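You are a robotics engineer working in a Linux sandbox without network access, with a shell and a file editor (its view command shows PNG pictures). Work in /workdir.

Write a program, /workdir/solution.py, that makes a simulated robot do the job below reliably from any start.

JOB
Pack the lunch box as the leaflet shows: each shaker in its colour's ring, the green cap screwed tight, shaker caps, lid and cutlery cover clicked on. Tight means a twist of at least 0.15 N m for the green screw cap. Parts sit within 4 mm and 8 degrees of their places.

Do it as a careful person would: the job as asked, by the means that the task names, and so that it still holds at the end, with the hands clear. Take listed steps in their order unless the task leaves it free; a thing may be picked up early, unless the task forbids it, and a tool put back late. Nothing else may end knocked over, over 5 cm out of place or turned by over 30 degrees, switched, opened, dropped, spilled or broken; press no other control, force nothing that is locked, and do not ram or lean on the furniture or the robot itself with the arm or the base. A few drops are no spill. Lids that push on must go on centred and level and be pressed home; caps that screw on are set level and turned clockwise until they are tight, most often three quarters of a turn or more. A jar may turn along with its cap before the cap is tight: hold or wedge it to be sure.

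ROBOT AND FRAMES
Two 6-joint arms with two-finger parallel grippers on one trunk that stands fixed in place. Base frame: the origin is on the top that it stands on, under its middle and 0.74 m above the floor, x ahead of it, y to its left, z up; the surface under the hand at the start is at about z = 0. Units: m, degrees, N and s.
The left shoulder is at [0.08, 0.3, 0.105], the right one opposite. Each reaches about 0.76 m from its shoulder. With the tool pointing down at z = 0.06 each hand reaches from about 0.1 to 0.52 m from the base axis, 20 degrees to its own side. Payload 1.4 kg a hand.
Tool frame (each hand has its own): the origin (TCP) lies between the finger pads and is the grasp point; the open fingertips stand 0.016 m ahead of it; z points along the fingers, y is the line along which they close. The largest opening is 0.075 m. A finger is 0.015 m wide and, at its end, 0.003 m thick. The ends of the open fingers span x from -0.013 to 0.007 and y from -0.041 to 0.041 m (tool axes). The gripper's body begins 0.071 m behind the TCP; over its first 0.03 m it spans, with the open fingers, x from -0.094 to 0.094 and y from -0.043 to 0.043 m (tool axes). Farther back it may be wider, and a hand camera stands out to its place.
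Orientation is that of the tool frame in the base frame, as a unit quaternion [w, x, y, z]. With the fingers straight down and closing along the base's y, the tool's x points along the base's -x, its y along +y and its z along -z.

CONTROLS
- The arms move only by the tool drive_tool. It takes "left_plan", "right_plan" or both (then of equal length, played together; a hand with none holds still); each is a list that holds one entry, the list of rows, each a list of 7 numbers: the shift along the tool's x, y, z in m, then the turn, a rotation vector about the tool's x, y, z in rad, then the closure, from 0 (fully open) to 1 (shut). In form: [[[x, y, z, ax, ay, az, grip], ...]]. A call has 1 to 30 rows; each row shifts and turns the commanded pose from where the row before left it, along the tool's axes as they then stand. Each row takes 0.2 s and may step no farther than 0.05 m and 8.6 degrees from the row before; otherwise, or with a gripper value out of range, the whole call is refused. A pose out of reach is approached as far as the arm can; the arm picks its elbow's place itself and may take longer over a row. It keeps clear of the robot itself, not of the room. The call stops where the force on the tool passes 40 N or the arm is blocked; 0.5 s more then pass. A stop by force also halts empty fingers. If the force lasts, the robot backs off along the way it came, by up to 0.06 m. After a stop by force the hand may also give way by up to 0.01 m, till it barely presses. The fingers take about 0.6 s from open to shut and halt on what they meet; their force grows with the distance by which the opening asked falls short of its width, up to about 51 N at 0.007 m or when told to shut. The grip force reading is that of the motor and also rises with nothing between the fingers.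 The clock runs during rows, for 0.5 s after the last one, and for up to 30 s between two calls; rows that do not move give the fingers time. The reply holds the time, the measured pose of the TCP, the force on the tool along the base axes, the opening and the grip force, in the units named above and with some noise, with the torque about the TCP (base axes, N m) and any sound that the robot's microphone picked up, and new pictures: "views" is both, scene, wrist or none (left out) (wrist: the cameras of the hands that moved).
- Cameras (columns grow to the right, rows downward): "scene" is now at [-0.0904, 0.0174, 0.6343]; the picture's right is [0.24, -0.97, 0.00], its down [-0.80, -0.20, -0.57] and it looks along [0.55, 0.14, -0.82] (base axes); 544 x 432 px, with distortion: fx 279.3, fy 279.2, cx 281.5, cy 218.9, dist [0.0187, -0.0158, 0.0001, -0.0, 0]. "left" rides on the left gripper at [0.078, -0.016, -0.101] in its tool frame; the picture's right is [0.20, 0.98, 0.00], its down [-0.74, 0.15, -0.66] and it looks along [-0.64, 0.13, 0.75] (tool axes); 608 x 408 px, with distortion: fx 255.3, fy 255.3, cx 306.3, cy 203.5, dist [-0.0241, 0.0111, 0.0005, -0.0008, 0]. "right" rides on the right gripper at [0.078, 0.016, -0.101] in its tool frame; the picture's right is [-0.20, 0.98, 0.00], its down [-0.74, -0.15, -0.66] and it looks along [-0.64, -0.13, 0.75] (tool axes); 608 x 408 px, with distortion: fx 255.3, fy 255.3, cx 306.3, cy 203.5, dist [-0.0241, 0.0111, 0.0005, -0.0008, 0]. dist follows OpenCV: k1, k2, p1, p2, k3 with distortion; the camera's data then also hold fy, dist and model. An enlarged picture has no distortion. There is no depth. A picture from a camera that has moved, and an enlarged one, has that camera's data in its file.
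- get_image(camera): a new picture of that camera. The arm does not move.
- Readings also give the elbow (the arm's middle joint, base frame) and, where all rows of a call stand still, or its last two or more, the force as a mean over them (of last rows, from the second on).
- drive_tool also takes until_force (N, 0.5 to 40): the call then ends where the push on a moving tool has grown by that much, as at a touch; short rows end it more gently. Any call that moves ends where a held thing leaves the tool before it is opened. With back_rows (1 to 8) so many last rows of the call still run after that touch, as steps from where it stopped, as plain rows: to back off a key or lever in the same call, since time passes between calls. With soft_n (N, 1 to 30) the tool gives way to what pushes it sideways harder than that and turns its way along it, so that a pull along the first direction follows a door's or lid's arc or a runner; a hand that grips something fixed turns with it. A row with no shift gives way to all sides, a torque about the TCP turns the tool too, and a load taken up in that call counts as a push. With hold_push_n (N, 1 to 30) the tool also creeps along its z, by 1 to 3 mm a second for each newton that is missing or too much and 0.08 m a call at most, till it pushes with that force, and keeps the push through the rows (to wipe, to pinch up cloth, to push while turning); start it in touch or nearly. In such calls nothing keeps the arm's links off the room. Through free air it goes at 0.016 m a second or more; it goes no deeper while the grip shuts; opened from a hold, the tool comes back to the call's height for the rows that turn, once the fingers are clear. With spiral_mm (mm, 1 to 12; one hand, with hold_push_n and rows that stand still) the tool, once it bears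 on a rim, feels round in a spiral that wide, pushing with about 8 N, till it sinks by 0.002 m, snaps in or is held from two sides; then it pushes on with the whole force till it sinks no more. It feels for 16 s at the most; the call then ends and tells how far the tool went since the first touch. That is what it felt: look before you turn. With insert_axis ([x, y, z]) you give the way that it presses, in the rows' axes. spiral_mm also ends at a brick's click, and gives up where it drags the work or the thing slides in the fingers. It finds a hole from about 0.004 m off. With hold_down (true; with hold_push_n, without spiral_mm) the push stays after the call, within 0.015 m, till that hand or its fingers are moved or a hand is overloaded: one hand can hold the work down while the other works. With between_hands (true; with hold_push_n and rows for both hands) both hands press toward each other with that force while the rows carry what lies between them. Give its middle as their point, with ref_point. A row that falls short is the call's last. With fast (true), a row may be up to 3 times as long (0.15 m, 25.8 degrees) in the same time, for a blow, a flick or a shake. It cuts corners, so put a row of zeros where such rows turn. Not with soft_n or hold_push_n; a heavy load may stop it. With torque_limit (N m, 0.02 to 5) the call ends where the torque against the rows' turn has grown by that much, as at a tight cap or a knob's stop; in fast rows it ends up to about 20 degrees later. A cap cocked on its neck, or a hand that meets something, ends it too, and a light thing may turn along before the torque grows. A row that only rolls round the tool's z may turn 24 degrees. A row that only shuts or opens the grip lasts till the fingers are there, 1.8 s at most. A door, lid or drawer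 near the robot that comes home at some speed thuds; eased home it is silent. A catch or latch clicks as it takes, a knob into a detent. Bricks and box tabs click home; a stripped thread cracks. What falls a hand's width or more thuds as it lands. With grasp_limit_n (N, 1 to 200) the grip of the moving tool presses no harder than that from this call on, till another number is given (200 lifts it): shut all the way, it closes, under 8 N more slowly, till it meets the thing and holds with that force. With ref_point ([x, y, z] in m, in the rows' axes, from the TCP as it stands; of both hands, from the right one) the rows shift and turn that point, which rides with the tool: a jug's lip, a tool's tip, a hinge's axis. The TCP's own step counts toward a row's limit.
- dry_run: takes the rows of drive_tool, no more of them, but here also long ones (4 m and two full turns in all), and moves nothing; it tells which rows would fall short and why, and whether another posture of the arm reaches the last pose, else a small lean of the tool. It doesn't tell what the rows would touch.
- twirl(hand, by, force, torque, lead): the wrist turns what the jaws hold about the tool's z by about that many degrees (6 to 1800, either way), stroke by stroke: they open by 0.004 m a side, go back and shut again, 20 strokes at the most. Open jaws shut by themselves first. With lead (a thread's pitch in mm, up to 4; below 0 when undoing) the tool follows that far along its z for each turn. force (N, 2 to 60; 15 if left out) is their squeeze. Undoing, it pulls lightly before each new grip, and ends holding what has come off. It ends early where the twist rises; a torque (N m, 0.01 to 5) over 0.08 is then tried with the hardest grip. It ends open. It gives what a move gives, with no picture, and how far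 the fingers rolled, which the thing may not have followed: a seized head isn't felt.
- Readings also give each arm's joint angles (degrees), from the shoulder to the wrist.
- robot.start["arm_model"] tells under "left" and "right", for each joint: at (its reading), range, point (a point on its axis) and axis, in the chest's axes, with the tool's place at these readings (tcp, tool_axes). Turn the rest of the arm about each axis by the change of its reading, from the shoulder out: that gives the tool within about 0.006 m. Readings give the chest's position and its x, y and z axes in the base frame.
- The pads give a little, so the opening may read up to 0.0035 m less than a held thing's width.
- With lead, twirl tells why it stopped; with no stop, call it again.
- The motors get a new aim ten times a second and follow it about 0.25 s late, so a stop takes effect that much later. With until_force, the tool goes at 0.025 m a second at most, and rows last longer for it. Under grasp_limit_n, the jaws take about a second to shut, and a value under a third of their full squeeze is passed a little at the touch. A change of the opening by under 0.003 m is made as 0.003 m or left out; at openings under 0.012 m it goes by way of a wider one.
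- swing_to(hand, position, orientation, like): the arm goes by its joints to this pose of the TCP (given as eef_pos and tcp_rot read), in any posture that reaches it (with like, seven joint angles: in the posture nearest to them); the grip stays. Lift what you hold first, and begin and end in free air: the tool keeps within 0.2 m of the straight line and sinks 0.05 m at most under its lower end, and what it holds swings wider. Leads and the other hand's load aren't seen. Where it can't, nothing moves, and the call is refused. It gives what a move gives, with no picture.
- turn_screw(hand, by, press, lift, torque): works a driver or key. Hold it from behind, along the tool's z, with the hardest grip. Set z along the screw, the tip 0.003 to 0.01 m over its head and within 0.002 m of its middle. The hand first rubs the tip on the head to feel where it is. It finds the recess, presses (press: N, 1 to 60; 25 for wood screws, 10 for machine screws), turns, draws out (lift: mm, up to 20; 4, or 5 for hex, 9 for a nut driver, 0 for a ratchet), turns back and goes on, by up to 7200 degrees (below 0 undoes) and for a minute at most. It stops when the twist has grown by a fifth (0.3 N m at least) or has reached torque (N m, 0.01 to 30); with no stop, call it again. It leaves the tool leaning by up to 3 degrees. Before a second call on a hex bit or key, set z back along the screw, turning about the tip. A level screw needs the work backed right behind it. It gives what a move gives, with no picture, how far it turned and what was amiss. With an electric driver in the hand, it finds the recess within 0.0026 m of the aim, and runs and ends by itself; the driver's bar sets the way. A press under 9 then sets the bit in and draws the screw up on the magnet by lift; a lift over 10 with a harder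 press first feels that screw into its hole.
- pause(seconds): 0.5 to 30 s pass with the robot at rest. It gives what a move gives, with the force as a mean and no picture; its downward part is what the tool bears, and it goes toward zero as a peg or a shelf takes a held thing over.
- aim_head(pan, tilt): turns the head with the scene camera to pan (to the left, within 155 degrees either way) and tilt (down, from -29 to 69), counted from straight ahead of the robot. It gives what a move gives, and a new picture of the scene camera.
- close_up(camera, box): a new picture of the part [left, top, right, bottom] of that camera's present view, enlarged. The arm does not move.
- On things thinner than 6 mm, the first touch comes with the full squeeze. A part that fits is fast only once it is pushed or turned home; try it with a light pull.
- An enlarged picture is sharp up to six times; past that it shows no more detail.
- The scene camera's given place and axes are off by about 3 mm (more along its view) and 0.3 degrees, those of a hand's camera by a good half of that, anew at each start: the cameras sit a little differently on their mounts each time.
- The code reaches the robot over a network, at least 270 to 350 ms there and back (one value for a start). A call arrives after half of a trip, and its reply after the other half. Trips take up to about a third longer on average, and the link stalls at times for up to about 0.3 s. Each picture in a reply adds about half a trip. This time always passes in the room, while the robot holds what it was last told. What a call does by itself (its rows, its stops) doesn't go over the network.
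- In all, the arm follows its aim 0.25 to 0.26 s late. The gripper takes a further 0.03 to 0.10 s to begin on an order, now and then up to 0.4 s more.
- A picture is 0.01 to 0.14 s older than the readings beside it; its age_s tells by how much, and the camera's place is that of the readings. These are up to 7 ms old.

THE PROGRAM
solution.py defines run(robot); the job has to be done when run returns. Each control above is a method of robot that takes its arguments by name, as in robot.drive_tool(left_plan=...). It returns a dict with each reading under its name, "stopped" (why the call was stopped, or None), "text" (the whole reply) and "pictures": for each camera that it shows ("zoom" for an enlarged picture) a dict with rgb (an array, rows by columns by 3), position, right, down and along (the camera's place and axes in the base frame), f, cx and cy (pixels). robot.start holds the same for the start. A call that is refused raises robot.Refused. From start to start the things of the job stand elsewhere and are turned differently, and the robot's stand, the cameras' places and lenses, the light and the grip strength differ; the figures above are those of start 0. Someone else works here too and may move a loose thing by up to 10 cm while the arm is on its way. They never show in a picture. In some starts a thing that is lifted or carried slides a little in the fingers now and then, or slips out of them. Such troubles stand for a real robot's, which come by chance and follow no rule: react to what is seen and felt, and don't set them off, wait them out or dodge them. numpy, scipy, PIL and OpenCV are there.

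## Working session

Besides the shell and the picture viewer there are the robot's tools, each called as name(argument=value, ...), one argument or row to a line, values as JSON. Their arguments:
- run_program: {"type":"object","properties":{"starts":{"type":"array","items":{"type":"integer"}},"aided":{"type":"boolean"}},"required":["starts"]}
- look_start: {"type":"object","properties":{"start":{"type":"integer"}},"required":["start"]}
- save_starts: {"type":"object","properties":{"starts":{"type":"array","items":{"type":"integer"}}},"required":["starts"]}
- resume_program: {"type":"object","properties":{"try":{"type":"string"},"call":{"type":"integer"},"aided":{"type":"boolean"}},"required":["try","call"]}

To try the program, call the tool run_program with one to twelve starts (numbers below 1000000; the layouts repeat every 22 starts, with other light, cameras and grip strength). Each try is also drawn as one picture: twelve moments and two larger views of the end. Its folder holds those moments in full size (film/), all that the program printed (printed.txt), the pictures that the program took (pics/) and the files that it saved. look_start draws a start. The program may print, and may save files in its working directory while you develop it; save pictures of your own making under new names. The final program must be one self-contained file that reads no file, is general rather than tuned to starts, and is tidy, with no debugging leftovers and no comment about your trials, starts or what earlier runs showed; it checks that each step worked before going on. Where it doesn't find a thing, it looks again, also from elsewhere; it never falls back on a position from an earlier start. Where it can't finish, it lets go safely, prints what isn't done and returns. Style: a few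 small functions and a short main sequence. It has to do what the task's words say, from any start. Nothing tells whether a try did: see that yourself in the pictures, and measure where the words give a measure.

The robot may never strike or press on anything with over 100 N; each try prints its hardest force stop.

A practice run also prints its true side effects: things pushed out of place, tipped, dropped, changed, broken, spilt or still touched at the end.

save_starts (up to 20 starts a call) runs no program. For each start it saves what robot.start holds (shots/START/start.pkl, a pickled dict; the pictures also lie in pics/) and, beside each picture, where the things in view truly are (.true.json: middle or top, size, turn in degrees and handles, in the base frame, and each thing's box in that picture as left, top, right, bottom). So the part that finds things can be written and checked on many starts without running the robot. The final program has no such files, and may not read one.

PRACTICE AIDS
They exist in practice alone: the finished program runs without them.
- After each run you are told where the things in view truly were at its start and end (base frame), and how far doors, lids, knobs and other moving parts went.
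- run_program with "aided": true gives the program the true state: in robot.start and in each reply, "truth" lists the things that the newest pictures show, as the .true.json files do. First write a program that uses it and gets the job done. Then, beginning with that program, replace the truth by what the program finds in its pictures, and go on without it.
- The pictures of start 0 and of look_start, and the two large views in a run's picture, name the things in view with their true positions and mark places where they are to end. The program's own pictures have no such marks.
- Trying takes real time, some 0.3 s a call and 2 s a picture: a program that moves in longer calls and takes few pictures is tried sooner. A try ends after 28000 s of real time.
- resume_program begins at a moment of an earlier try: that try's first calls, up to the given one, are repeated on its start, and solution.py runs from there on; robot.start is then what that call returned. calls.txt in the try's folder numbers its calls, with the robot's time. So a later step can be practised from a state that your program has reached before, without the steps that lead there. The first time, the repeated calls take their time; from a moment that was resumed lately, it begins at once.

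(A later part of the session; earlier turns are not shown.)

```bash
cd /workdir; cat src/g_arm.py src/h_scene.py
```

```text
# ---------------------------------------------------------------- arms

LAG = np.array([0.45, 0.55, 0.7, 0.8, 0.8, 0.68])
STIFFNESS = np.radians([80, 80, 80, 10, 10, 10])
ROW_UNITS = np.repeat([0.001, np.pi / 180], 3)
WIDEST, SINK = 75.0, (0, 0, -10)
# An arm's errors: shift of its foot, offsets of its joints, give of its big and small joints, pose of its tool.
USUAL_ERRORS = np.r_[np.zeros(9), 0.07, 0.5, np.zeros(6)]
ERROR_SPREAD = np.r_[8, 8, 8, 1, 1, 1, 2.5, 2.5, 2.5, 0.04, 0.2, 1.2, 1.2, 1.2, 0.2, 0.2, 0.2]


class Trouble(Exception):
    """A step did not work."""


def joint_errors(errors, joints):
    return errors[3:9] + np.repeat(errors[9:11], 3) * burden(joints)


def true_tool(hand, errors, joints):
    return pose(errors[:3]) @ tool_at(hand, joints + joint_errors(errors, joints)) @ pose(errors[11:14], errors[14:])


class Arm:
    """One arm. `joints` are as read, `goal` is where they were last sent, and `pose` is where the tool truly is."""

    def __init__(self, robot, hand):
        self.robot, self.hand = robot, hand
        self.errors, self.lag = USUAL_ERRORS.copy(), {way: LAG.copy() for way in (-1, 1)}
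        self.aim, self.sent, self.sense, self.sag = None, None, np.zeros(6), np.zeros(6)
        self.closure, self.squeeze, self.push, self.snapped, self.refused = 0.0, 200, 0, False, []
        self.read(robot.start)
        self.goal = self.joints
        self.frame = View(robot.start['pictures'][hand])
        self.mount = self.stated_mount = inv(tool_at(hand, self.joints)) @ self.frame.pose

    def read(self, reply):
        rotation = Rotation.from_quat(np.roll(reply[self.hand + '_tcp_rot'], -1)).as_rotvec(degrees=True)
        self.joints = joints_for(self.hand, pose(1000 * np.array(reply[self.hand + '_eef_pos']), rotation))
        self.opening, self.torque = 1000 * reply[self.hand + '_opening'], reply[self.hand + '_moment'][2]
        self.clench = reply[self.hand + '_grasp_force']
        self.snapped |= 'snap' in reply.get('text', '')

    @property
    def pose(self):
        return self.tool(self.joints)

    @property
    def gape(self):
        """How wide the fingers are open, or are about to be."""
        return max(self.opening, (1 - self.closure) * WIDEST)

    def tool(self, joints):
        return true_tool(self.hand, self.errors, joints)

    def camera(self, joints, errors):
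        return true_tool(self.hand, errors, joints) @ self.mount

    def solve(self, tool):
        """The joint readings at which the tool truly has this pose."""
        joints = joints_for(self.hand, pose(-self.errors[:3]) @ tool @ pose(-self.errors[11:14], -self.errors[14:]))
        return joints - joint_errors(self.errors, joints - self.errors[3:9])

    def bodies(self):
        limbs = links(self.hand, self.joints + joint_errors(self.errors, self.joints))
        return hand_bodies(self.pose, self.opening) + [(solids, pose(self.errors[:3]) @ at) for solids, at in zip(LIMBS, limbs)]

    def regain(self):
        """Makes the commanded pose known again. It drifts with time, and jumps when either arm is stopped."""
        self.sense, self.sag, self.push = np.zeros(6), np.zeros(6), 0
        for rise in (0, 8, 20):
            aim = np.clip(joints_for(self.hand, shift(z=rise) @ tool_at(self.hand, self.joints)), LOWEST, HIGHEST)
            tool = tool_at(self.hand, aim)
            tool[:3, 3] = tool[:3, 3].round(1)
            orientation = np.roll(Rotation.from_matrix(tool[:3, :3]).as_quat(), 1)
            try:
                self.read(self.robot.swing_to(hand=self.hand, position=list(tool[:3, 3] / 1000), orientation=list(orientation)))
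            except self.robot.Refused:
                continue
            self.aim, self.goal, self.sent = aim, aim, tool
            return
        self.aim, self.goal, self.sent = self.joints, self.joints, tool_at(self.hand, self.joints)

    def _rows(self, aim):
        """The fewest rows that take the command to these joint angles. The robot takes rows to four decimals."""
        aim = np.clip(aim, LOWEST - 1.5, HIGHEST + 1.5)
        for count in range(int(abs(aim - self.aim).max() / 12) + 1, 200):
            sent, rows = self.sent, []
            for joints in np.linspace(self.aim, aim, count + 1)[1:]:
                rows.append((twist(inv(sent) @ tool_at(self.hand, joints)) * ROW_UNITS).round(4))
                sent = sent @ pose(*np.split(rows[-1] / ROW_UNITS, 2))
            if (norm(np.reshape(rows / ROW_UNITS, (-1, 2, 3)), axis=2) < (45, 8.4)).all():
                break
        self.aim, self.sent = aim, sent
        return [[*row, self.closure] for row in rows]

    def command(self, aims):
        """Sends the command through these joint angles, and lets the arm come to rest unless it pushes.

        When a light grip settles, the robot takes that for a loss and stops; then the move is taken up again."""
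        rows = [row for aim in [*aims, *[aims[-1]] * (0 if self.push else 2)] for row in self._rows(aim)]
        for first in range(0, len(rows), 30):
            reply = self.robot.drive_tool(**{self.hand + '_plan': [rows[first:first + 30]]}, grasp_limit_n=self.squeeze)
            self.read(reply)
            if 'out of reach' in reply['text']:
                self.refused.append(self.joints)
            if reply['stopped'] or 'out of reach' in reply['text']:
                meant = self.goal, self.sense, self.sag, self.push
                self.regain()
                if self.squeeze < LIGHT and self.clench > 0.7 and 'left the tool' in str(reply['stopped']):
                    self.goal, self.sense, self.sag, self.push = meant
                    return self.command(aims[norm(np.subtract(aims, self.joints), axis=1).argmin():])
                raise Trouble(f'the {self.hand} arm was stopped: {reply["stopped"] or "out of reach"}')

    def lead(self, joints, force):
        """How far the command has to lead the soft joints for the tool to push straight down."""
        heights = np.array([tool_at(self.hand, joints + step)[2, 3] for step in np.r_[np.zeros((1, 6)), 0.01 * np.eye(6)]])
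        return -force * np.degrees(heights[1:] - heights[0]) / 10 / STIFFNESS

    def give(self, joints, force):
        """How far the command lies from the tool during such a push. From about 140 mm on the robot calls it blocked."""
        return norm((tool_at(self.hand, joints + self.lead(joints, force)) - tool_at(self.hand, joints))[:3, 3])

    def follow(self, path):
        """Takes the joints along a path. The command leads each joint by what its friction holds it back."""
        if self.aim is None:
            self.regain()
        aims = []
        for joints in path:
            moved = joints - self.goal
            self.sense, self.goal = np.where(abs(moved) > 0.03, np.sign(moved), self.sense), joints
            lag = np.where(self.sense > 0, self.lag[1], self.lag[-1]) + (0, 0.055 * abs(burden(joints)[1]), 0, 0, 0, 0)
            aims.append(joints + self.sense * lag + self.sag + (self.push and self.lead(joints, self.push)))
        self.command(aims)

    def land(self, tool, within, path, onward):
        """Brings the tool to a pose, each joint the way that it will go on, and again while it is off. Learns friction."""
        joints, self.sag = self.solve(tool), np.zeros(6)
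        sense = np.where(self.solve(shift(*onward) @ tool) - joints < -0.1, -1, 1)
        for _ in range(6):
            self.follow([*path, *(joints - sense * back for back in (1.5, 1.5, 0.9, 0.5, 0.2, 0))])
            slight = np.clip(joints - self.joints, -0.3, 0.3)
            for way, lag in self.lag.items():
                self.lag[way] = np.clip(lag + 0.3 * (sense == way) * way * slight, LAG - 0.35, LAG + 0.35)
            if norm((self.pose - tool)[:3, 3] * (1, 1, 0.3)) < within:
                break
            path, self.sag = (), self.sag + 0.7 * np.clip(joints - self.joints - slight, -1.5, 1.5)

    def line(self, start, end, step):
        """The joint angles along a straight line between two poses of the tool."""
        way = twist(inv(start) @ end)
        shares = np.linspace(0, 1, int(max(norm(way[:3]), 1.5 * norm(way[3:])) / step) + 2)[1:]
        return [self.solve(start @ pose(share * way[:3], share * way[3:])) for share in shares]

    def slide(self, tool, step=8):
        self.follow(self.line(self.tool(self.goal), tool, step))

    def settle(self, tool):
        """Lowers the tool onto a pose, making up for the height that it is off by."""
        self.slide(shift(z=5) @ tool)
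        for most in (7, 2, 2):
            short = min(self.pose[2, 3] - tool[2, 3] - 0.4, most)
            if short > 0.4:
                self.slide(shift(z=-short) @ self.tool(self.goal), 1.5)

    def press(self, force):
        self.push = force
        self.follow([self.goal])

    def relax(self):
        """Takes all load off what the tool touches."""
        self.sense, self.sag, self.push, self.goal = np.zeros(6), np.zeros(6), 0, self.joints
        self.follow([self.goal])

    def grip(self, opening, force=200):
        self.closure, self.squeeze = float(np.clip(1 - opening / WIDEST, 0, 1)), force
        self.command([self.aim])

    def look(self, points=None):
        """A picture from the hand's camera: all of it, or enlarged to show some points."""
        if points is None:
            view = View(self.robot.get_image(camera=self.hand)['pictures'][self.hand])
        else:
            self.frame.pose = self.camera(self.joints, self.errors)
            view = View(self.robot.close_up(camera=self.hand, box=self.frame.crop(points))['pictures']['zoom'])
        self.joints = view.joints = joints_for(self.hand, view.pose @ inv(self.stated_mount))
        view.opening = self.opening
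        return self.place(view)

    def place(self, view):
        """Gives a view of this arm its true pose, and the hand as a screen."""
        view.pose = self.camera(view.joints, self.errors)
        view.screens = hand_bodies(self.tool(view.joints), view.opening)
        return view
# ---------------------------------------------------------------- the scene

class Part:
    """A thing in the room. It rides on its carrier, a part or an arm, if it has one.

    `doubt` is how far off its place may be; one that is `adrift` has been lost and may lie on anything."""

    def __init__(self, name, kind):
        self.name, self.kind, self.carrier, self.offset = name, kind, None, shift(z=kind.foot)
        self.found, self.adrift, self.doubt = False, False, 7.0
        self.period, self.hold, self.origin, self.lookout, self.failures = kind.period, None, None, None, []

    @property
    def root(self):
        return self.carrier.root if isinstance(self.carrier, Part) else self

    @property
    def known(self):
        return self.root.found

    @property
    def pose(self):
        return self.offset if self.carrier is None else self.carrier.pose @ self.offset

    @property
    def body(self):
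        return self.kind.solids, self.pose

    @property
    def hem(self):
        return carried(self.pose, self.kind.hem)

    def put(self, at, carrier=None):
        self.found, self.carrier, self.offset = True, carrier, at if carrier is None else inv(carrier.pose) @ at

    def lose(self, z=None):
        self.put(level(self.pose, z))
        self.found, self.adrift, self.doubt = False, True, 7.0

    def like(self, at):
        """Of the poses that look the same as this one, the one nearest to the part's present heading."""
        off = heading(at[:, 0]) - heading(self.pose[:, 0])
        return at @ turn(z=(wrapped(off, self.period) if self.period else 0) - off)


class Scene:
    """The robot and what it knows of the things round it."""

    def __init__(self, robot):
        self.robot = robot
        self.arms = [Arm(robot, hand) for hand in SIDE]
        self.parts = {name: Part(name, kind) for name, kind in THINGS.items()}
        self.done, self.borders = set(), None

    def __getitem__(self, name):
        return self.parts[name]

    def bodies(self, *but):
        return [part.body for part in self.parts.values() if part.known and part not in but]

    def loose(self):
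        """The things of the job that lie by themselves."""
        return [part for part in self.parts.values() if part.kind.holds and part.carrier is None]

    def stake_out(self):
        """Takes the stretch of table that the things of the job lie on as the one to work in."""
        self.borders = ConvexHull(np.concatenate([part.hem[:, :2] for part in self.loose() if part.known])).equations

    def beyond(self, points):
        return (points[..., :2] @ self.borders[:, :2].T + self.borders[:, 2]).max(-1)


def ground(scene, part, at):
    """The height of what a part would lie on at this place."""
    flat = [other.body for other in scene.parts.values() if other.known and other.kind in (TRAY, DISH, BOX, LID, COVER)]
    return max(100 - cast(flat, np.r_[at[:2, 3], 100], np.array([[0, 0, -1.0]]))[0][0], 0) if part.kind.radius < 55 else at[2, 3]


def pick_out(scene, part, views, around=(250, 0), radius=1000):
    """Where some pictures show a part lying, apart from look-alikes that are known; None if they don't."""
    colour = part.kind.solids[0].colour
    taken = [other.body for other in scene.parts.values() if other is not part and other.known
             and (other.kind.solids[0].colour == colour or other.kind is LEAFLET)]
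    for merit, at in search(views, part.kind, part.pose[2, 3], np.array(around), radius, taken)[:1]:
        if merit > part.kind.merit:
            sight = views[0].eye - at[:3, 3]
            return part.like(shift(*sight * (ground(scene, part, at) - at[2, 3]) / sight[2]) @ at)


def orient(scene, views):
    """Takes the empty box to lie end for end, if its white and black rings show clearly better that way."""
    def merit(at):
        fits = (Fit([view], BOX.solids[1:5], at, (3, 3, 0, 0, 0, 0), 4, [(BOX.solids[:1], at)], most=150) for view in views)
        return max(fit.score * min(fit.count / 50, 1) for fit in fits)

    box = scene['box']
    note('  rings', round(merit(box.pose), 2), round(merit(box.pose @ turn(z=180)), 2))
    if box.known and not scene.done and merit(box.pose @ turn(z=180)) > merit(box.pose) + 0.3:
        box.put(box.pose @ turn(z=180))


def head_view(scene, pan, crops):
    """Enlarged pictures from the head at this pan. `crops` gives their boxes for the whole picture."""
    whole = View(scene.robot.aim_head(pan=pan, tilt=58)['pictures']['scene'])
    views = [View(scene.robot.close_up(camera='scene', box=box)['pictures']['zoom']) for box in crops(whole)]
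    for view in views:
        view.screens = [body for arm in scene.arms for body in arm.bodies()]
    return views


def halves(view):
    boxes = (np.tile(view.centre, 2) + view.focal[0] * np.array([-0.35, y - 0.28, 0.35, y + 0.28]) for y in (-0.24, 0.24))
    return [[int(edge) for edge in box] for box in boxes]


def survey(scene, parts):
    """Looks the table over from the head for these parts."""
    views = [view for pan in (70, 42, 14, -14, -42, -70) for view in head_view(scene, pan, halves)]
    arms, leaflet = views[0].screens, scene['leaflet']
    for part in parts:
        for view in views:
            view.screens = arms + [leaflet.body] * leaflet.known
        if part.name == 'rack':
            for _, at in search(views, RACKED, 0, np.zeros(2), 1200)[:1]:
                part.put(at)
                scene['long divider'].put(at @ shift(0, 22, 6))
                scene['short divider'].put(at @ shift(0, -22, 6))
        elif part.name == 'rest':
            if scene['fork'].known:
                part.put(level(scene['fork'].pose, 0) @ shift(y=26.5))
        else:
            for zone in [(part.pose[:2, 3], 150)] * part.adrift + [()]:
                if not part.known and (at := pick_out(scene, part, views, *zone)) is not None:
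                    part.put(at)
    orient(scene, views)
```

```bash
cd /workdir; cat src/i_route.py src/j_calibrate.py src/k_plan.py
```

```text
# ---------------------------------------------------------------- ways for the arms

TUCKED = np.array([-75, -15, 75, 75, 90, 0.0])
PARKED = np.array([-145, 50, 30, 80, 90, 0.0])


def held_by(scene, arm):
    return next((part for part in scene.parts.values() if part.carrier is arm), None)


def other_arm(scene, arm):
    return scene.arms[1 - scene.arms.index(arm)]


def slack(joints):
    """How far joint angles are from the ends of their ranges."""
    return np.minimum(joints - LOWEST, HIGHEST - joints).min(-1)


def leeway(arm, joints, opening):
    """How much room a posture has before the robot's guard, as reckoned and as met with."""
    return min([crowding(joints, opening)] + [2 * abs(joints - refused).max() - 16 for refused in arm.refused])


def ease(arm, tool, opening=WIDEST):
    """How far a pose of the tool is from all limits of the arm, in about degrees."""
    joints = arm.solve(tool)
    spare = slack(joints)
    return spare if spare < 0 else min(spare, leeway(arm, joints, opening) / 2 + 1.5)


def room(scene, tools, points, margins, *but):
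    """For each of some poses: how far points that ride with it keep from everything but the parts named."""
    tools = np.array(tools)
    placed = points @ tools[:, :3, :3].transpose(0, 2, 1) + tools[:, None, :3, 3]
    return clearance(placed, margins, scene.bodies(*but) + [(STAND, np.eye(4))])


def outfit(scene, arm):
    """Points all over a hand and its load, and how far to keep things from each."""
    points, margins = hand_points(arm.hand, arm.gape)
    held = held_by(scene, arm)
    load = carried(held.offset, held.kind.hem) if held else np.zeros((0, 3))
    return np.r_[points, load], np.r_[margins, np.zeros(len(load))]


def pinch(scene, arm, path):
    """By how much the hand and its load lack room along a path of joint angles: in all, and at the worst."""
    postures = np.concatenate([np.linspace(start, end, int(abs(end - start).max() / 3) + 2) for start, end in zip(path, path[1:])])
    tools = np.array([arm.tool(joints) for joints in postures])
    gaps = np.minimum(room(scene, tools, *outfit(scene, arm), held_by(scene, arm)), [leeway(arm, joints, arm.gape) + 15 for joints in postures])
    gone = np.r_[0, norm(np.diff(tools[:, :3, 3], axis=0), axis=1).cumsum()]
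    needed = np.minimum(np.minimum(gaps[0] + 0.1 * gone, gaps[-1] + 0.1 * (gone[-1] - gone)), 18) - 2
    lack = np.maximum(needed - gaps, 0)
    return lack @ lack, lack.max()


def posture_for(arm, tool):
    return np.clip(arm.solve(tool), LOWEST + 2, HIGHEST - 2)


def raised(arm, joints, height, radius):
    """A posture like this one, with the tool at least so high and at most so far out."""
    tool = arm.tool(joints)
    out = tool[:2, 3] - foot(arm.hand)[:2]
    return posture_for(arm, shift(*out * min(radius / norm(out) - 1, 0), max(height - tool[2, 3], 0)) @ tool)


def route(scene, arm, joints):
    """A clear path to a posture, without its end: up, over and down, and bent at random for as long as that helps."""
    ends, tried, chance = (arm.goal, joints), [], np.random.default_rng(0)
    hang, far = outfit(scene, arm)[0][:, 2].max(), apart(*map(arm.tool, ends)) > 100
    for height, radius in product((0, 60, 85, 115, 160, 210)[int(far):], (np.inf, 330)):
        first, last = ([raised(arm, end, height + hang, out) for out in (np.inf, radius)] for end in ends)
        vias = [*first, (first[1] + last[1]) / 2, *last[::-1]]
        tried.append((pinch(scene, arm, [ends[0], *vias, ends[1]]), vias))
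        if tried[-1][0][0] == 0:
            return vias
    lack, vias = min(tried, key=lambda item: item[0])
    for which in chance.integers(len(vias), size=300):
        if lack[1] > 2:
            tool = arm.tool(vias[which])
            tool = pose(tool[:3, 3] + chance.normal(0, 18, 3), (0, 0, chance.normal(0, 15))) @ shift(*-tool[:3, 3]) @ tool
            bent = [*vias[:which], posture_for(arm, tool), *vias[which + 1:]]
            lack, vias = min((lack, vias), (pinch(scene, arm, [ends[0], *bent, ends[1]]), bent), key=lambda item: item[0])
    if lack[1] > 12:
        raise Trouble(f'there is no clear way for the {arm.hand} arm')
    return vias


def stow(scene, arm, posture=TUCKED):
    """Takes an arm out of the way."""
    if abs(arm.goal - posture).max() > 5:
        near, far = (np.r_[max(joints[0], -130), TUCKED[1:]] for joints in (arm.goal, posture))
        arm.follow([*route(scene, arm, near), near, far, posture])
        arm.aim = None


def travel(scene, arm, tool, within=np.inf, onward=SINK):
    """Takes an arm's tool to a pose in free air, from which it is to go on in some direction."""
    stow(scene, other_arm(scene, arm))
    if arm.goal[0] < PARKED[0] + 5:
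        stow(scene, arm)
    joints = arm.solve(tool)
    if slack(joints) < -1:
        raise Trouble(f'the {arm.hand} arm cannot reach that far')
    arm.land(tool, within, route(scene, arm, joints) if abs(joints - arm.goal).max() > 3 else (), onward)
# ---------------------------------------------------------------- calibrating the arms

def in_sight(view, part, within=420):
    """Whether a view shows a part's middle from near by."""
    way = part.pose[:3, 3] + (0, 0, part.kind.height / 2) - view.eye
    hidden = cast(view.screens, view.eye, way[None] / norm(way))[0][0] < norm(way)
    return norm(way) < within and view.inside(view.pixels(view.eye + way), 15) and not hidden


def viewpoints(scene, arm, landmarks, count):
    """Some tool poses, as unlike as can be, that are well clear of everything and have many landmarks in sight."""
    chance = np.random.default_rng(0)
    places = np.array([part.pose[:3, 3] for part in landmarks])
    worth = np.array([3 if part.kind.radius > 60 else 1 for part in landmarks])
    points, margins = hand_points(arm.hand, WIDEST)
    found = []
    for joints in chance.uniform((-80, -10, 25, 35, 65, -100), (110, 70, 135, 85, 115, 100), (3000, 6)):
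        tool = arm.tool(joints)
        local = carried(inv(tool @ arm.mount), places)
        seen = (abs(local[:, :2]) < local[:, 2:] * (1.0, 0.65)).all(1) & (norm(local, axis=1) < 380)
        if 95 < tool[2, 3] < 170 and lean(tool @ DOWN) < 40 and scene.beyond(tool[:3, 3]) < 30 and seen.sum() > 1 and crowding(joints, WIDEST) > 25:
            found.append((seen @ worth, joints, tool))
    gaps = room(scene, [tool for _, _, tool in found], points, margins + 20)
    found = [item for item, gap in zip(found, gaps) if gap > 19]
    chosen = [max(found, key=lambda item: item[0])]
    while len(chosen) < count:
        chosen.append(max(found, key=lambda item: min(item[0], 5) * min(norm((item[1] - other[1]) / (2, 1, 1.5, 1.5, 1, 3)) for other in chosen)))
    return [tool for _, _, tool in sorted(chosen, key=lambda item: item[1][0])]


def marks(view, part, at):
    """The points of a part that its fit pins down in a view, and their pixels: the middle, or the ends of a big one."""
    points = part.kind.solids[0].middle[None]
    if part.kind.radius > 60:
        points = Outline(view, part.kind.solids, at, most=100).points
        points = points[np.unique((points[:, :2] @ [[1, 1, -1, -1], [1, -1, 1, -1]]).argmax(0))] if len(points) else points
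    return [(view, part, point, pixel) for point, pixel in zip(points, view.pixels(carried(at, points)))]


def adjust(arm, sightings):
    """Finds the arm's errors and the landmarks' places that best explain the sightings. Gives the typical miss."""
    views, parts = (list(dict.fromkeys(item[k] for item in sightings)) for k in (0, 1))
    of_view, of_part = ([among.index(item[k]) for item in sightings] for k, among in enumerate((views, parts)))
    points = np.array([part.pose[:3, :3] @ point for _, part, point, _ in sightings])
    places = np.array([part.pose[:3, 3] for part in parts])
    slopes = np.array([(pixel - view.centre) / view.focal for view, _, _, pixel in sightings])
    spread = np.r_[ERROR_SPREAD, np.ravel([(part.doubt, part.doubt, 3 if part.kind.soft else 0.2, 2) for part in parts])]

    @lru_cache
    def cameras(errors):
        return inv([arm.camera(view.joints, np.array(errors)) for view in views])[of_view]

    def misses(scaled):
        errors, moves = np.split(scaled * spread, [len(ERROR_SPREAD)])
        moves = moves.reshape(-1, 4)
        turned = Rotation.from_euler('z', moves[of_part, 3], degrees=True).apply(points)
        placed = np.c_[turned + (places + moves[:, :3])[of_part], np.ones(len(points))]
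        local = np.einsum('nij,nj->ni', cameras(tuple(USUAL_ERRORS + errors)), placed)
        return np.r_[(local[:, :2] / local[:, 2:3] - slopes).ravel() / 0.0025, scaled]

    scaled = np.zeros(len(spread))
    for tolerance in (12, 2):
        scaled = least_squares(misses, scaled, loss='cauchy', f_scale=tolerance, max_nfev=15).x
    errors, moves = np.split(scaled * spread, [len(ERROR_SPREAD)])
    arm.errors = USUAL_ERRORS + errors
    for view in views:
        arm.place(view)
    return {part: shift(*move[:3]) @ part.pose @ turn(z=move[3]) for part, move in zip(parts, moves.reshape(-1, 4))}, np.median(abs(misses(scaled)[:2 * len(points)]))


def find_fingers(arm, views):
    """Finds where the camera sits on the hand, from the open fingertips in its pictures."""
    views = [copy(view) for view in views]
    for view in views:
        view.pose, view.screens = arm.stated_mount, []
    fit = Fit(views, FINGERTIPS, np.eye(4), (2, 2, 2.5, 0, 0, 0), 5, most=300)
    note(arm.hand, 'fingers', round(fit.score, 2), twist(fit.pose)[:3].round(1))
    arm.mount = inv(fit.pose) @ arm.stated_mount


def calibrate(scene, arm):
    """Looks at the things from many sides, and finds the errors of the arm that make all the pictures agree."""
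    landmarks = [part for part in scene.parts.values() if part.known and part.kind.holds and 'divider' not in part.name]
    views = []
    for tool in viewpoints(scene, arm, landmarks, 12):
        with suppress(Trouble):
            travel(scene, arm, tool)
            views.append(arm.look())
    find_fingers(arm, views[::2])
    pairs = [(view, part) for view in map(arm.place, views) for part in landmarks if in_sight(view, part)]
    found = [(view, part, pick_out(scene, part, [view], part.pose[:2, 3], 45)) for view, part in pairs]
    poses, miss = adjust(arm, [mark for view, part, at in found if at is not None for mark in marks(view, part, at)])
    for span in (6, 2.5):
        sightings = []
        for view, part in pairs:
            loose = (span, span, span, 1, 1, 1) if part.kind.radius > 60 else (span, span, 1, 0, 0, 2)
            fit = Fit([view], part.kind.solids, poses.get(part, part.pose), loose, span, scene.bodies(part), most=250)
            if fit.score > 0.55:
                sightings += marks(view, part, fit.pose)
        poses, miss = adjust(arm, sightings)
        note(arm.hand, len(sightings), round(miss, 2), arm.errors.round(2))
    for part, at in poses.items():
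        part.put(at)
        part.doubt = 1.5
    orient(scene, views)
# ---------------------------------------------------------------- choosing how to hold things

# `grasp` is the tool's pose in the thing's frame. It leans by `tilt` along the jaws and by `sway` across them.
Hold = namedtuple('Hold', 'arm grasp width gape tilt sway')
STROKE = 30


def holds(scene, part, sways=None):
    """The ways to hold a part, each with its cost. A ball takes any lean, anything else is set askew by a sway."""
    (low, high), ball = part.kind.pads, part.kind is TOMATO
    for tilt, sway in product((0, 12, -12, 24, -24, 35, -35, 45, -45, -55), sways or ((0, 13, -13) if ball else (0,))):
        axes = turn(y=-tilt) @ DOWN
        x, _, z = carried(axes, PAD).T
        pad = pose((0, 0, (low + high) / 2), (sway, 0, 0)) @ shift(-x[z - z.min() < high - low].mean(), 0, (low - high) / 2 - z.min())
        for (angle, along, across, width), arm in product(part.kind.holds, scene.arms):
            cost = (tilt / 15) ** 2 + (sway / (15 if ball else 7)) ** 2 + 5 * part.failures.count((arm.hand, tilt))
            gape = width + 5 + (0 if ball else abs(sway) / 2)
            yield cost, Hold(arm, turn(z=angle) @ shift(along, across) @ pad @ axes, width, gape, tilt, sway)


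def headroom(scene, part, at):
    """How far a part has to rise from a pose to be clear over all that is near."""
    near = [other for other in scene.parts.values() if other is not part and other.known and other.kind is not LEAFLET
            and apart(other.pose, at) < other.kind.radius + part.kind.radius + 20]
    return max([other.pose[2, 3] + other.kind.height + 10 - at[2, 3] for other in near] + [part.kind.height - part.kind.pads[0] + 18, 30])


def way_in(kind):
    """The poses, from its target, that a part goes through. A divider dips its near end in and pushes the box along by
    it, which leaves room for the far end."""
    if not kind.thin:
        return [shift(z=6)]
    half = kind.points[:, 0].max()
    return [shift(-half - out, 0, up) @ turn(y=-np.degrees(dip / half)) @ shift(half)
            for out, up, dip in ((-6, 43.4, 12), (3.5, 29, 12), (8, 28, 1), (3, 6, 0))]


def stance(scene, part, at, hold):
    """Of the tool poses for a hold on a part at a pose, the best: its cost and the pose."""
    rise = headroom(scene, part, at)
    pressed = part.kind in (BLACK_CAP, WHITE_CAP, GREEN_CAP, LID, COVER) and at[2, 3] > 25
    extras = [turn(z=-STROKE), turn(z=STROKE)] if part.kind is GREEN_CAP and pressed else way_in(part.kind)[:2 * part.kind.thin]
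    options = []
    for spin in np.arange(0, 360, part.kind.period or 15):
        tool = at @ turn(z=spin) @ hold.grasp
        if ease(hold.arm, tool, hold.gape) > 1:
            tools = [shift(z=up) @ tool for up in (0, 8, 20, rise)] + [at @ turn(z=spin) @ extra @ hold.grasp for extra in extras]
            spare = min(ease(hold.arm, each, hold.gape) for each in (tool, *tools[3:]))
            if spare > 1:
                joints = hold.arm.solve(tool)
                soft = pressed and np.clip(hold.arm.give(joints, 30) - 100, 0, 50) ** 2 / 60 + (not part.kind.period) * (hold.tilt / 11) ** 2
                options.append((max(2 - spare / 5, 0) ** 2 + (joints[5] / 150) ** 2 + soft, tools))
    if not options:
        return np.inf, None
    costs, tools = (np.array(column) for column in zip(*options))
    gaps = room(scene, np.concatenate(tools), *hand_points(hold.arm.hand, hold.gape), part).reshape(len(tools), -1).min(1)
    costs += np.maximum(8 - gaps, 0) ** 2 / 6 + np.maximum(1.5 - gaps, 0) ** 2 * 5
    return costs.min(), tools[costs.argmin(), 0]


def rated(scene, part, at, options):
    """Pairs of cost and hold, with the cost of a stance at a pose added; the best first."""
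    options = [(cost + stance(scene, part, at, hold)[0], hold) for cost, hold in options]
    return sorted((option for option in options if option[0] < 100), key=lambda option: option[0])


def free_spots(scene, part):
    """The poses on the table where a part would lie well clear of all others."""
    spots = np.array([pose((x, y, 0), (0, 0, angle)) for x in range(100, 520, 20) for y in range(-460, 720, 20)
                      for angle in np.arange(0, part.kind.period or 1, 30)])
    outline = part.kind.hem[:len(part.kind.hem) // 2]
    spots = spots[[scene.beyond(carried(spot, outline)).max() < 20 for spot in spots]]
    points = np.concatenate([outline * (share, share, 0) + (0, 0, 13) for share in (1, 0.65, 0.25)])
    gaps = [room(scene, batch, points, np.full(len(points), 16), part) for batch in np.array_split(spots, len(spots) // 100)]
    return spots[np.concatenate(gaps) > 0]


def stretch(arm, points, least, most):
    """How far some points lie nearer to an arm or farther from it than is handy."""
    distance = norm(points[..., :2] - foot(arm.hand)[:2], axis=-1)
    return np.maximum(least - distance, 0) + np.maximum(distance - most, 0)


def plan(scene, part, target):
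    """How to take a part to a target: the hold, and the spot where it first has to be put down for another, if any."""
    takes, gives = (rated(scene, part, at, holds(scene, part)) for at in (level(part.pose), target))
    if not gives:
        raise Trouble(f'no hand can get at the place of the {part.name}')
    best = [(cost, hold, None) for cost, hold in rated(scene, part, target, takes)[:1]] or [(np.inf, None, None)]
    if not takes and not part.kind.thin and part.kind is not COVER:
        takes = rated(scene, part, level(part.pose), holds(scene, part, (14, -14, 26, -26)))
    if not takes:
        return None, None
    if best[0][0] > takes[0][0] + gives[0][0] + 8 and not part.kind.thin:
        spots = free_spots(scene, part)
        awkward = sum(stretch(each[0][1].arm, spots[:, :3, 3], 250, 370) for each in (takes, gives))
        for spot in spots[np.argsort(awkward + 0.05 * norm(spots[:, :2, 3] - target[:2, 3], axis=1))[:60:4]]:
            first, second = (rated(scene, part, spot, each[:4]) for each in (takes, gives))
            if first and second:
                best.append((first[0][0] + second[0][0] + 8, first[0][1], spot))
    cost, hold, spot = min(best, key=lambda option: option[0])
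    note('plan', part.name, round(cost, 1), hold and (hold.arm.hand, hold.tilt + hold.sway / 100), None if spot is None else twist(spot)[[0, 1, 5]].round(), round(takes[0][0], 1), round(gives[0][0], 1))
    if hold is None:
        raise Trouble(f'there is no way to bring the {part.name} to its place')
    return hold, spot
```

```bash
cd /workdir; sed -n 1,290p src/l_moves.py
```

```text
# ---------------------------------------------------------------- keeping track of things

def refit(scene, part, view, loose, span, pivot=None):
    return Fit([view], part.kind.solids, part.pose, loose, span, scene.bodies(part), pivot, 1500 if part.kind.radius > 70 else 500)


def freedom(part, sideways):
    """How far a part that lies by itself may be from where it is thought to be."""
    height = 10 if part.adrift else 2.5 if part.kind.soft else 1.2
    tilt = 0 if not part.kind.period else 4 if part.adrift or part.kind is FRITTATA else 0.3
    return sideways, sideways, height, tilt, tilt, 3 if part.kind.period else 0


def locate(scene, part, view):
    """Finds a part in a picture, where it was or else round about, and first what it rides on. Gives how far it was off."""
    expected, root, last = part.pose, part.root, part.root.pose
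    fit = refit(scene, root, view, freedom(root, 2 * root.doubt), 2 + 2 * root.doubt)
    if fit.score < 0.7:  # In an unusual posture the arm misjudges its height.
        wide = refit(scene, root, view, np.maximum(freedom(root, 7), (0, 0, 6, 0, 0, 0)), 12)
        note('  wide', root.name, round(fit.score, 2), round(wide.score, 2), twist(inv(root.pose) @ wide.pose).round(1))
        fit = wide if wide.score > fit.score + 0.12 else fit
    if fit.score < 0.65 and (at := pick_out(scene, root, [view], root.pose[:2, 3], 140)) is not None:
        note('  search', root.name, round(fit.score, 2), fit.count, twist(inv(root.pose) @ at).round(1))
        root.put(at)
        fit = max(fit, refit(scene, root, view, freedom(root, 3), 4), key=lambda each: each.score)
    if fit.score < (0.48 if apart(fit.pose, last) < 8 else 0.62):
        note('  lost', root.name, round(fit.score, 2), fit.count)
        root.put(last)
        root.lose()
        raise Trouble(f'the {root.name} is not where it was')
    root.put(fit.pose)
    root.doubt = 1.5
    note('  locate', root.name, round(fit.score, 2), fit.count, twist(inv(expected) @ part.pose).round(1))
    if part is not root:
        part.put(refit(scene, part, view, (0.5, 0.5, 0.3, 0, 0, 0), 2).pose, part.carrier)
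    return norm((part.pose - expected)[:3, 3])


def keep_up(scene, view):
    """Follows the loose things in a picture that someone has moved."""
    for part in scene.loose():
        if part.known and not part.kind.thin and in_sight(view, part, 300):
            fit = refit(scene, part, view, freedom(part, 2 * part.doubt), 2 + 2 * part.doubt)
            if fit.score < 0.35 and fit.count > 25 and (at := pick_out(scene, part, [view], part.pose[:2, 3], 120)) is not None:
                note('  moved', part.name, round(fit.score, 2), twist(inv(part.pose) @ at).round(1))
                part.put(at)
                part.doubt = 3


def check_hold(scene, part):
    """Finds how a part lies in the fingers. Gives whether the picture bears that out."""
    arm, kind = part.carrier, part.kind
    view = arm.look(part.hem if kind.radius < 70 else None)
    tilts = (1, 2, 1) if kind.height > 20 or kind.period else (0, 0, 0)
    loose = (2.5, 0.8, 0, 0, 0, 0) if kind is TOMATO else (2.5, 0.8, 2.5, *tilts)
    fit = refit(scene, part, view, loose, 5, arm.pose)
    if fit.score < 0.7:
        wide = refit(scene, part, view, np.multiply(loose, (3, 1, 3, 1, 4, 1)), 12, arm.pose)
        fit = wide if wide.score > max(fit.score + 0.2, 0.65) else fit
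    if not kind.period and not kind.soft and norm(fit.pose[:3, 3] - view.eye) < norm(part.pose[:3, 3] - view.eye) - 1:
        fit = refit(scene, part, view, (2.5, 0.8, 0.3, *tilts), 5, arm.pose @ turn(y=-38))  # Nothing slides toward the camera.
    scene.robot.keep(view, part, fit)
    note('  in hand', part.name, round(fit.score, 2), fit.count, twist(inv(arm.pose) @ fit.pose @ inv(part.offset)).round(1))
    if fit.score > 0.45:
        part.put(fit.pose, arm)
    return fit.score > 0.45 or kind is TOMATO


def sight_along(scene, part):
    """Finds a held divider by its top edge and near end. Gives whether its line is as it was, as it isn't after a slide."""
    arm, before = part.carrier, part.pose
    corner = np.array([part.kind.points[:, 0].min(), 0, part.kind.height])
    view = arm.look(carried(before, corner + [(x, 0, z) for x in (-12, 45) for z in (0, -36)]))
    for loose, span in (((0, 1, 0, 0.3, 0, 0.5), 4), ((6, 0, 0, 0, 0, 0), 12), ((1, 0.5, 0, 0.3, 0, 0.5), 3)):
        fit = refit(scene, part, view, loose, span, before @ shift(*part.hold.grasp[:3, 3]))
        part.put(fit.pose, arm)
    along, aside, _ = carried(inv(before) @ fit.pose, corner) - corner
    scene.robot.keep(view, part, fit, before)
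    note('  along', part.name, round(fit.score, 2), fit.count, round(along, 2), round(aside, 2), twist(inv(before) @ fit.pose).round(1))
    return fit.score > 0.6 and abs(aside) < 0.5


def blur(scene, arm, part, tool):
    """How loosely a picture taken with the tool at this pose would pin a part down."""
    view, held = copy(arm.frame), held_by(scene, arm)
    view.pose = tool @ arm.mount
    view.screens = hand_bodies(tool, arm.opening) + ([(held.kind.solids, tool @ held.offset)] if held else [])
    outline = Outline(view, part.kind.solids[:1], part.pose, most=150)
    if outline.coloured.sum() < 15:
        return np.inf
    slope = outline.misses(part.pose)[1][outline.coloured]
    doubt = np.diag(inv(slope.T @ slope * min(20 / len(slope), 0.5) + np.diag([0.1, 0.1, 1, 5, 5, 1])))
    return np.sqrt(doubt[0] + doubt[1] + doubt[5] * np.radians(part.kind.radius) ** 2 * bool(part.kind.period))


def look_at(scene, arm, part, above, onward=SINK):
    """A picture of a part from a pose over it, or from the best pose near by if that one shows it badly."""
    best, middle = (blur(scene, arm, part, above) if ease(arm, above, arm.gape) > 0 else np.inf, above), level(above)
    note('  blur', part.name, round(best[0], 2))
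    if best[0] > (1 if part.kind.thin else 1.7):
        attitudes = [inv(middle) @ above] + [turn(x=180)] * (not held_by(scene, arm))
        tools = [middle @ turn(z=spin) @ shift(*aside) @ attitude for attitude in attitudes for spin in (0, 40, -40, 80, -80)
                 for aside in product((0, -50, 60, 150), (0, 70, -70, 150, -150), (15, 70))]
        gaps = room(scene, tools, *outfit(scene, arm), held_by(scene, arm))
        options = [(blur(scene, arm, part, tool) + norm(twist(inv(above) @ tool)) / 500, tool)
                   for tool, gap in zip(tools, gaps) if gap > 10 and ease(arm, tool, arm.gape) > 3]
        best = min([best, *options], key=lambda option: option[0])
        note('  side view', round(best[0], 2), twist(inv(middle) @ best[1] @ inv(above) @ middle).round())
    travel(scene, arm, best[1], onward=onward)
    view = arm.look()
    keep_up(scene, view)
    return view


def seek(scene, parts):
    """Finds those of some parts that are missing: from the head, with the arms in two postures, then from the hands."""
    def missing():
        return [part for part in parts if not part.known]

    for posture in (PARKED, TUCKED):
        if missing():
            for arm in scene.arms:
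                stow(scene, arm, posture)
            survey(scene, missing())
    for arm in scene.arms:
        for tool in viewpoints(scene, arm, [part for part in scene.parts.values() if part.known], 10) if missing() else ():
            if missing():
                travel(scene, arm, tool)
                view = arm.look()
                for part in missing():
                    if (at := pick_out(scene, part, [view], view.eye[:2], 400)) is not None:
                        part.put(at)
    if missing():
        raise Trouble('not found: ' + ', '.join(part.name for part in missing()))


# ---------------------------------------------------------------- picking up and putting down

def poise(scene, part, at, hold):
    """The tool's pose for a hold on a part at a pose, and the pose clear above that."""
    cost, tool = stance(scene, part, at, hold)
    if cost > 130:
        raise Trouble(f'the {hold.arm.hand} hand cannot get there with the {part.name}')
    return tool, shift(z=headroom(scene, part, at)) @ tool


def widest(scene, part, hold, tool):
    """The opening that leaves the fingers most play between a part and what is round it."""
    def play(opening):
        gap = room(scene, [tool, shift(z=12) @ tool], *hand_points(hold.arm.hand, opening), part).min()
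        return min(gap + 1, (opening - hold.width) / 2) + 0.03 * opening

    return max(np.minimum(hold.gape + np.arange(0, 13, 2), WIDEST), key=play)


def approach(scene, part, hold):
    """Brings the open hand over a part, following it if it has been moved. Gives the tool's pose for the grip."""
    arm, off = hold.arm, np.inf
    for _ in range(6):
        tool, above = poise(scene, part, level(part.pose), hold)
        if off > 15:
            arm.closure = 1 - min(hold.gape + 25, WIDEST) / WIDEST
            off = locate(scene, part, look_at(scene, arm, part, above))
            continue
        arm.closure = 1 - widest(scene, part, hold, tool) / WIDEST
        travel(scene, arm, above, 1.5)
        if part.kind.thin or blur(scene, arm, part, arm.pose) > 3:
            return tool
        before = level(part.pose)
        off = locate(scene, part, arm.look(part.hem if part.kind.radius < 70 else None))
        if off < 3:
            return level(part.pose) @ inv(before) @ tool
    raise Trouble(f'the {part.name} does not keep its place')


def has(hold):
    """Whether the fingers feel something that fits a hold."""
    return hold.arm.clench > 0.7 and hold.arm.opening > max(hold.width - 4.5, 1.2)


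def attach(scene, part, hold, tool):
    """Counts a part as held, by fingers that were to close at the pose `tool`."""
    miss = inv(hold.arm.pose) @ tool
    part.carrier, part.offset, part.hold, part.adrift = hold.arm, shift(miss[0, 3], 0, miss[2, 3]) @ inv(hold.grasp), hold, False
    if part.kind.thin:
        sight_along(scene, part)


def clasp(part, hold):
    """Shuts the fingers on a part. On a soft one they go only just past its width, and farther if they feel too little."""
    if not part.kind.soft:
        return hold.arm.grip(0, part.kind.force)
    for depth in (0.7, 1.0, 1.3, 1.6):
        hold.arm.grip(hold.width - depth, part.kind.force)
        note('  clasp', depth, round(hold.arm.opening, 1), hold.arm.clench)
        if hold.arm.clench > 1.7:
            return
        hold.arm.grip(hold.gape, part.kind.force)


def take(scene, part, hold):
    """Takes hold of a part where it lies."""
    arm = hold.arm
    part.failures.append((arm.hand, hold.tilt))
    tool = approach(scene, part, hold)
    arm.settle(tool)
    clasp(part, hold)
    note('  grasp', part.name, twist(inv(tool) @ arm.pose).round(1), 'opening', round(arm.opening, 1), hold.width, arm.clench)
    if not has(hold) or arm.opening > hold.width + (6 if part.kind is FRITTATA else 2.5) + abs(hold.sway) / 2:
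        arm.grip(hold.gape + 10)
        arm.slide(shift(z=headroom(scene, part, part.pose)) @ tool)
        raise Trouble(f'the fingers missed the {part.name}')
    part.failures.pop()
    part.origin = level(part.pose)
    attach(scene, part, hold, tool)


def fetch(scene, part, hold):
    """Picks a part up and lifts it clear."""
    take(scene, part, hold)
    hold.arm.slide(shift(z=headroom(scene, part, part.pose)) @ hold.arm.tool(hold.arm.goal))
    if not has(hold):
        raise Trouble(f'the {part.name} has slipped out')


def let_go(scene, part, carrier=None):
    """Opens the fingers a little and draws them up."""
    arm = part.carrier
    arm.relax()
    part.put(part.pose, carrier)
    arm.grip(part.hold.gape, part.kind.force)
    arm.slide(shift(z=headroom(scene, part, part.pose)) @ arm.tool(arm.goal))


def set_down(scene, part, spot):
    """Puts a held part down."""
    arm = part.carrier
    tool, above = poise(scene, part, spot, part.hold)
    travel(scene, arm, above, 0.8 if part.kind.thin else np.inf)
    if not part.hold.sway and not part.kind.thin:
        check_hold(scene, part)
    tool = tool @ inv(part.hold.grasp) @ inv(part.offset)
    arm.settle(tool)
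    let_go(scene, part)
    part.put(level(part.pose, spot[2, 3]))
    part.doubt = 3


def regrip(scene, part):
    """Stands a divider that has slid in the fingers on the table, which sets it level, and takes it anew."""
    arm, hold = part.carrier, part.hold
    spots = sorted(free_spots(scene, part), key=lambda spot: stretch(arm, spot[:3, 3], 250, 370) + 0.1 * apart(spot, part.pose))
    if not spots:
        raise Trouble(f'there is no room to take the {part.name} anew')
    tool, above = poise(scene, part, min(spots[:40], key=lambda spot: stance(scene, part, spot, hold)[0]), hold)
    note('  regrip', twist(tool @ inv(hold.grasp)).round())
    arm.slide(shift(z=35) @ arm.tool(arm.goal))
    travel(scene, arm, shift(z=85) @ tool)
    arm.slide(shift(z=-3) @ tool, 4)
    arm.relax()
    arm.grip(13)
    arm.settle(tool)
    arm.grip(0, part.kind.force)
    if not has(hold):
        raise Trouble(f'the {part.name} has fallen over')
    attach(scene, part, hold, tool)
    arm.slide(above)


def free_hands(scene, but=None):
    """After trouble: puts back what a hand still holds, and gives up as lost what it doesn't hold any more."""
    for arm in scene.arms:
        if part := held_by(scene, arm):
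            arm.relax()
            if not has(part.hold):
                part.lose(0)
                arm.grip(WIDEST)
            elif part is not but:
                set_down(scene, part, part.origin)


def draw_near(scene, part):
    """Draws a part that no hand can take toward the nearer arm, with the shut fingertips pressing on a corner of its top."""
    arm = min(scene.arms, key=lambda each: norm(part.pose[:3, 3] - foot(each.hand)))
    top, options = part.kind.solids[0].points.max(0), []
    for corner in carried(part.pose, [np.maximum(top - (14, 12, 0), 0) * (i, j, 1) for i in (-1, 1) for j in (-1, 1)]):
        outward = heading(corner - foot(arm.hand))
        for tilt, roll, veer in product((25, 35, 45, 52, 58), (0, 90, -90), (0, 25, -25)):
            tool = pose(corner, (0, 0, outward)) @ turn(y=-tilt) @ DOWN @ pose((0, 0, -16), (0, 0, roll))
            pull = turn(z=outward + veer) @ shift(x=-110) @ turn(z=-outward - veer)
```

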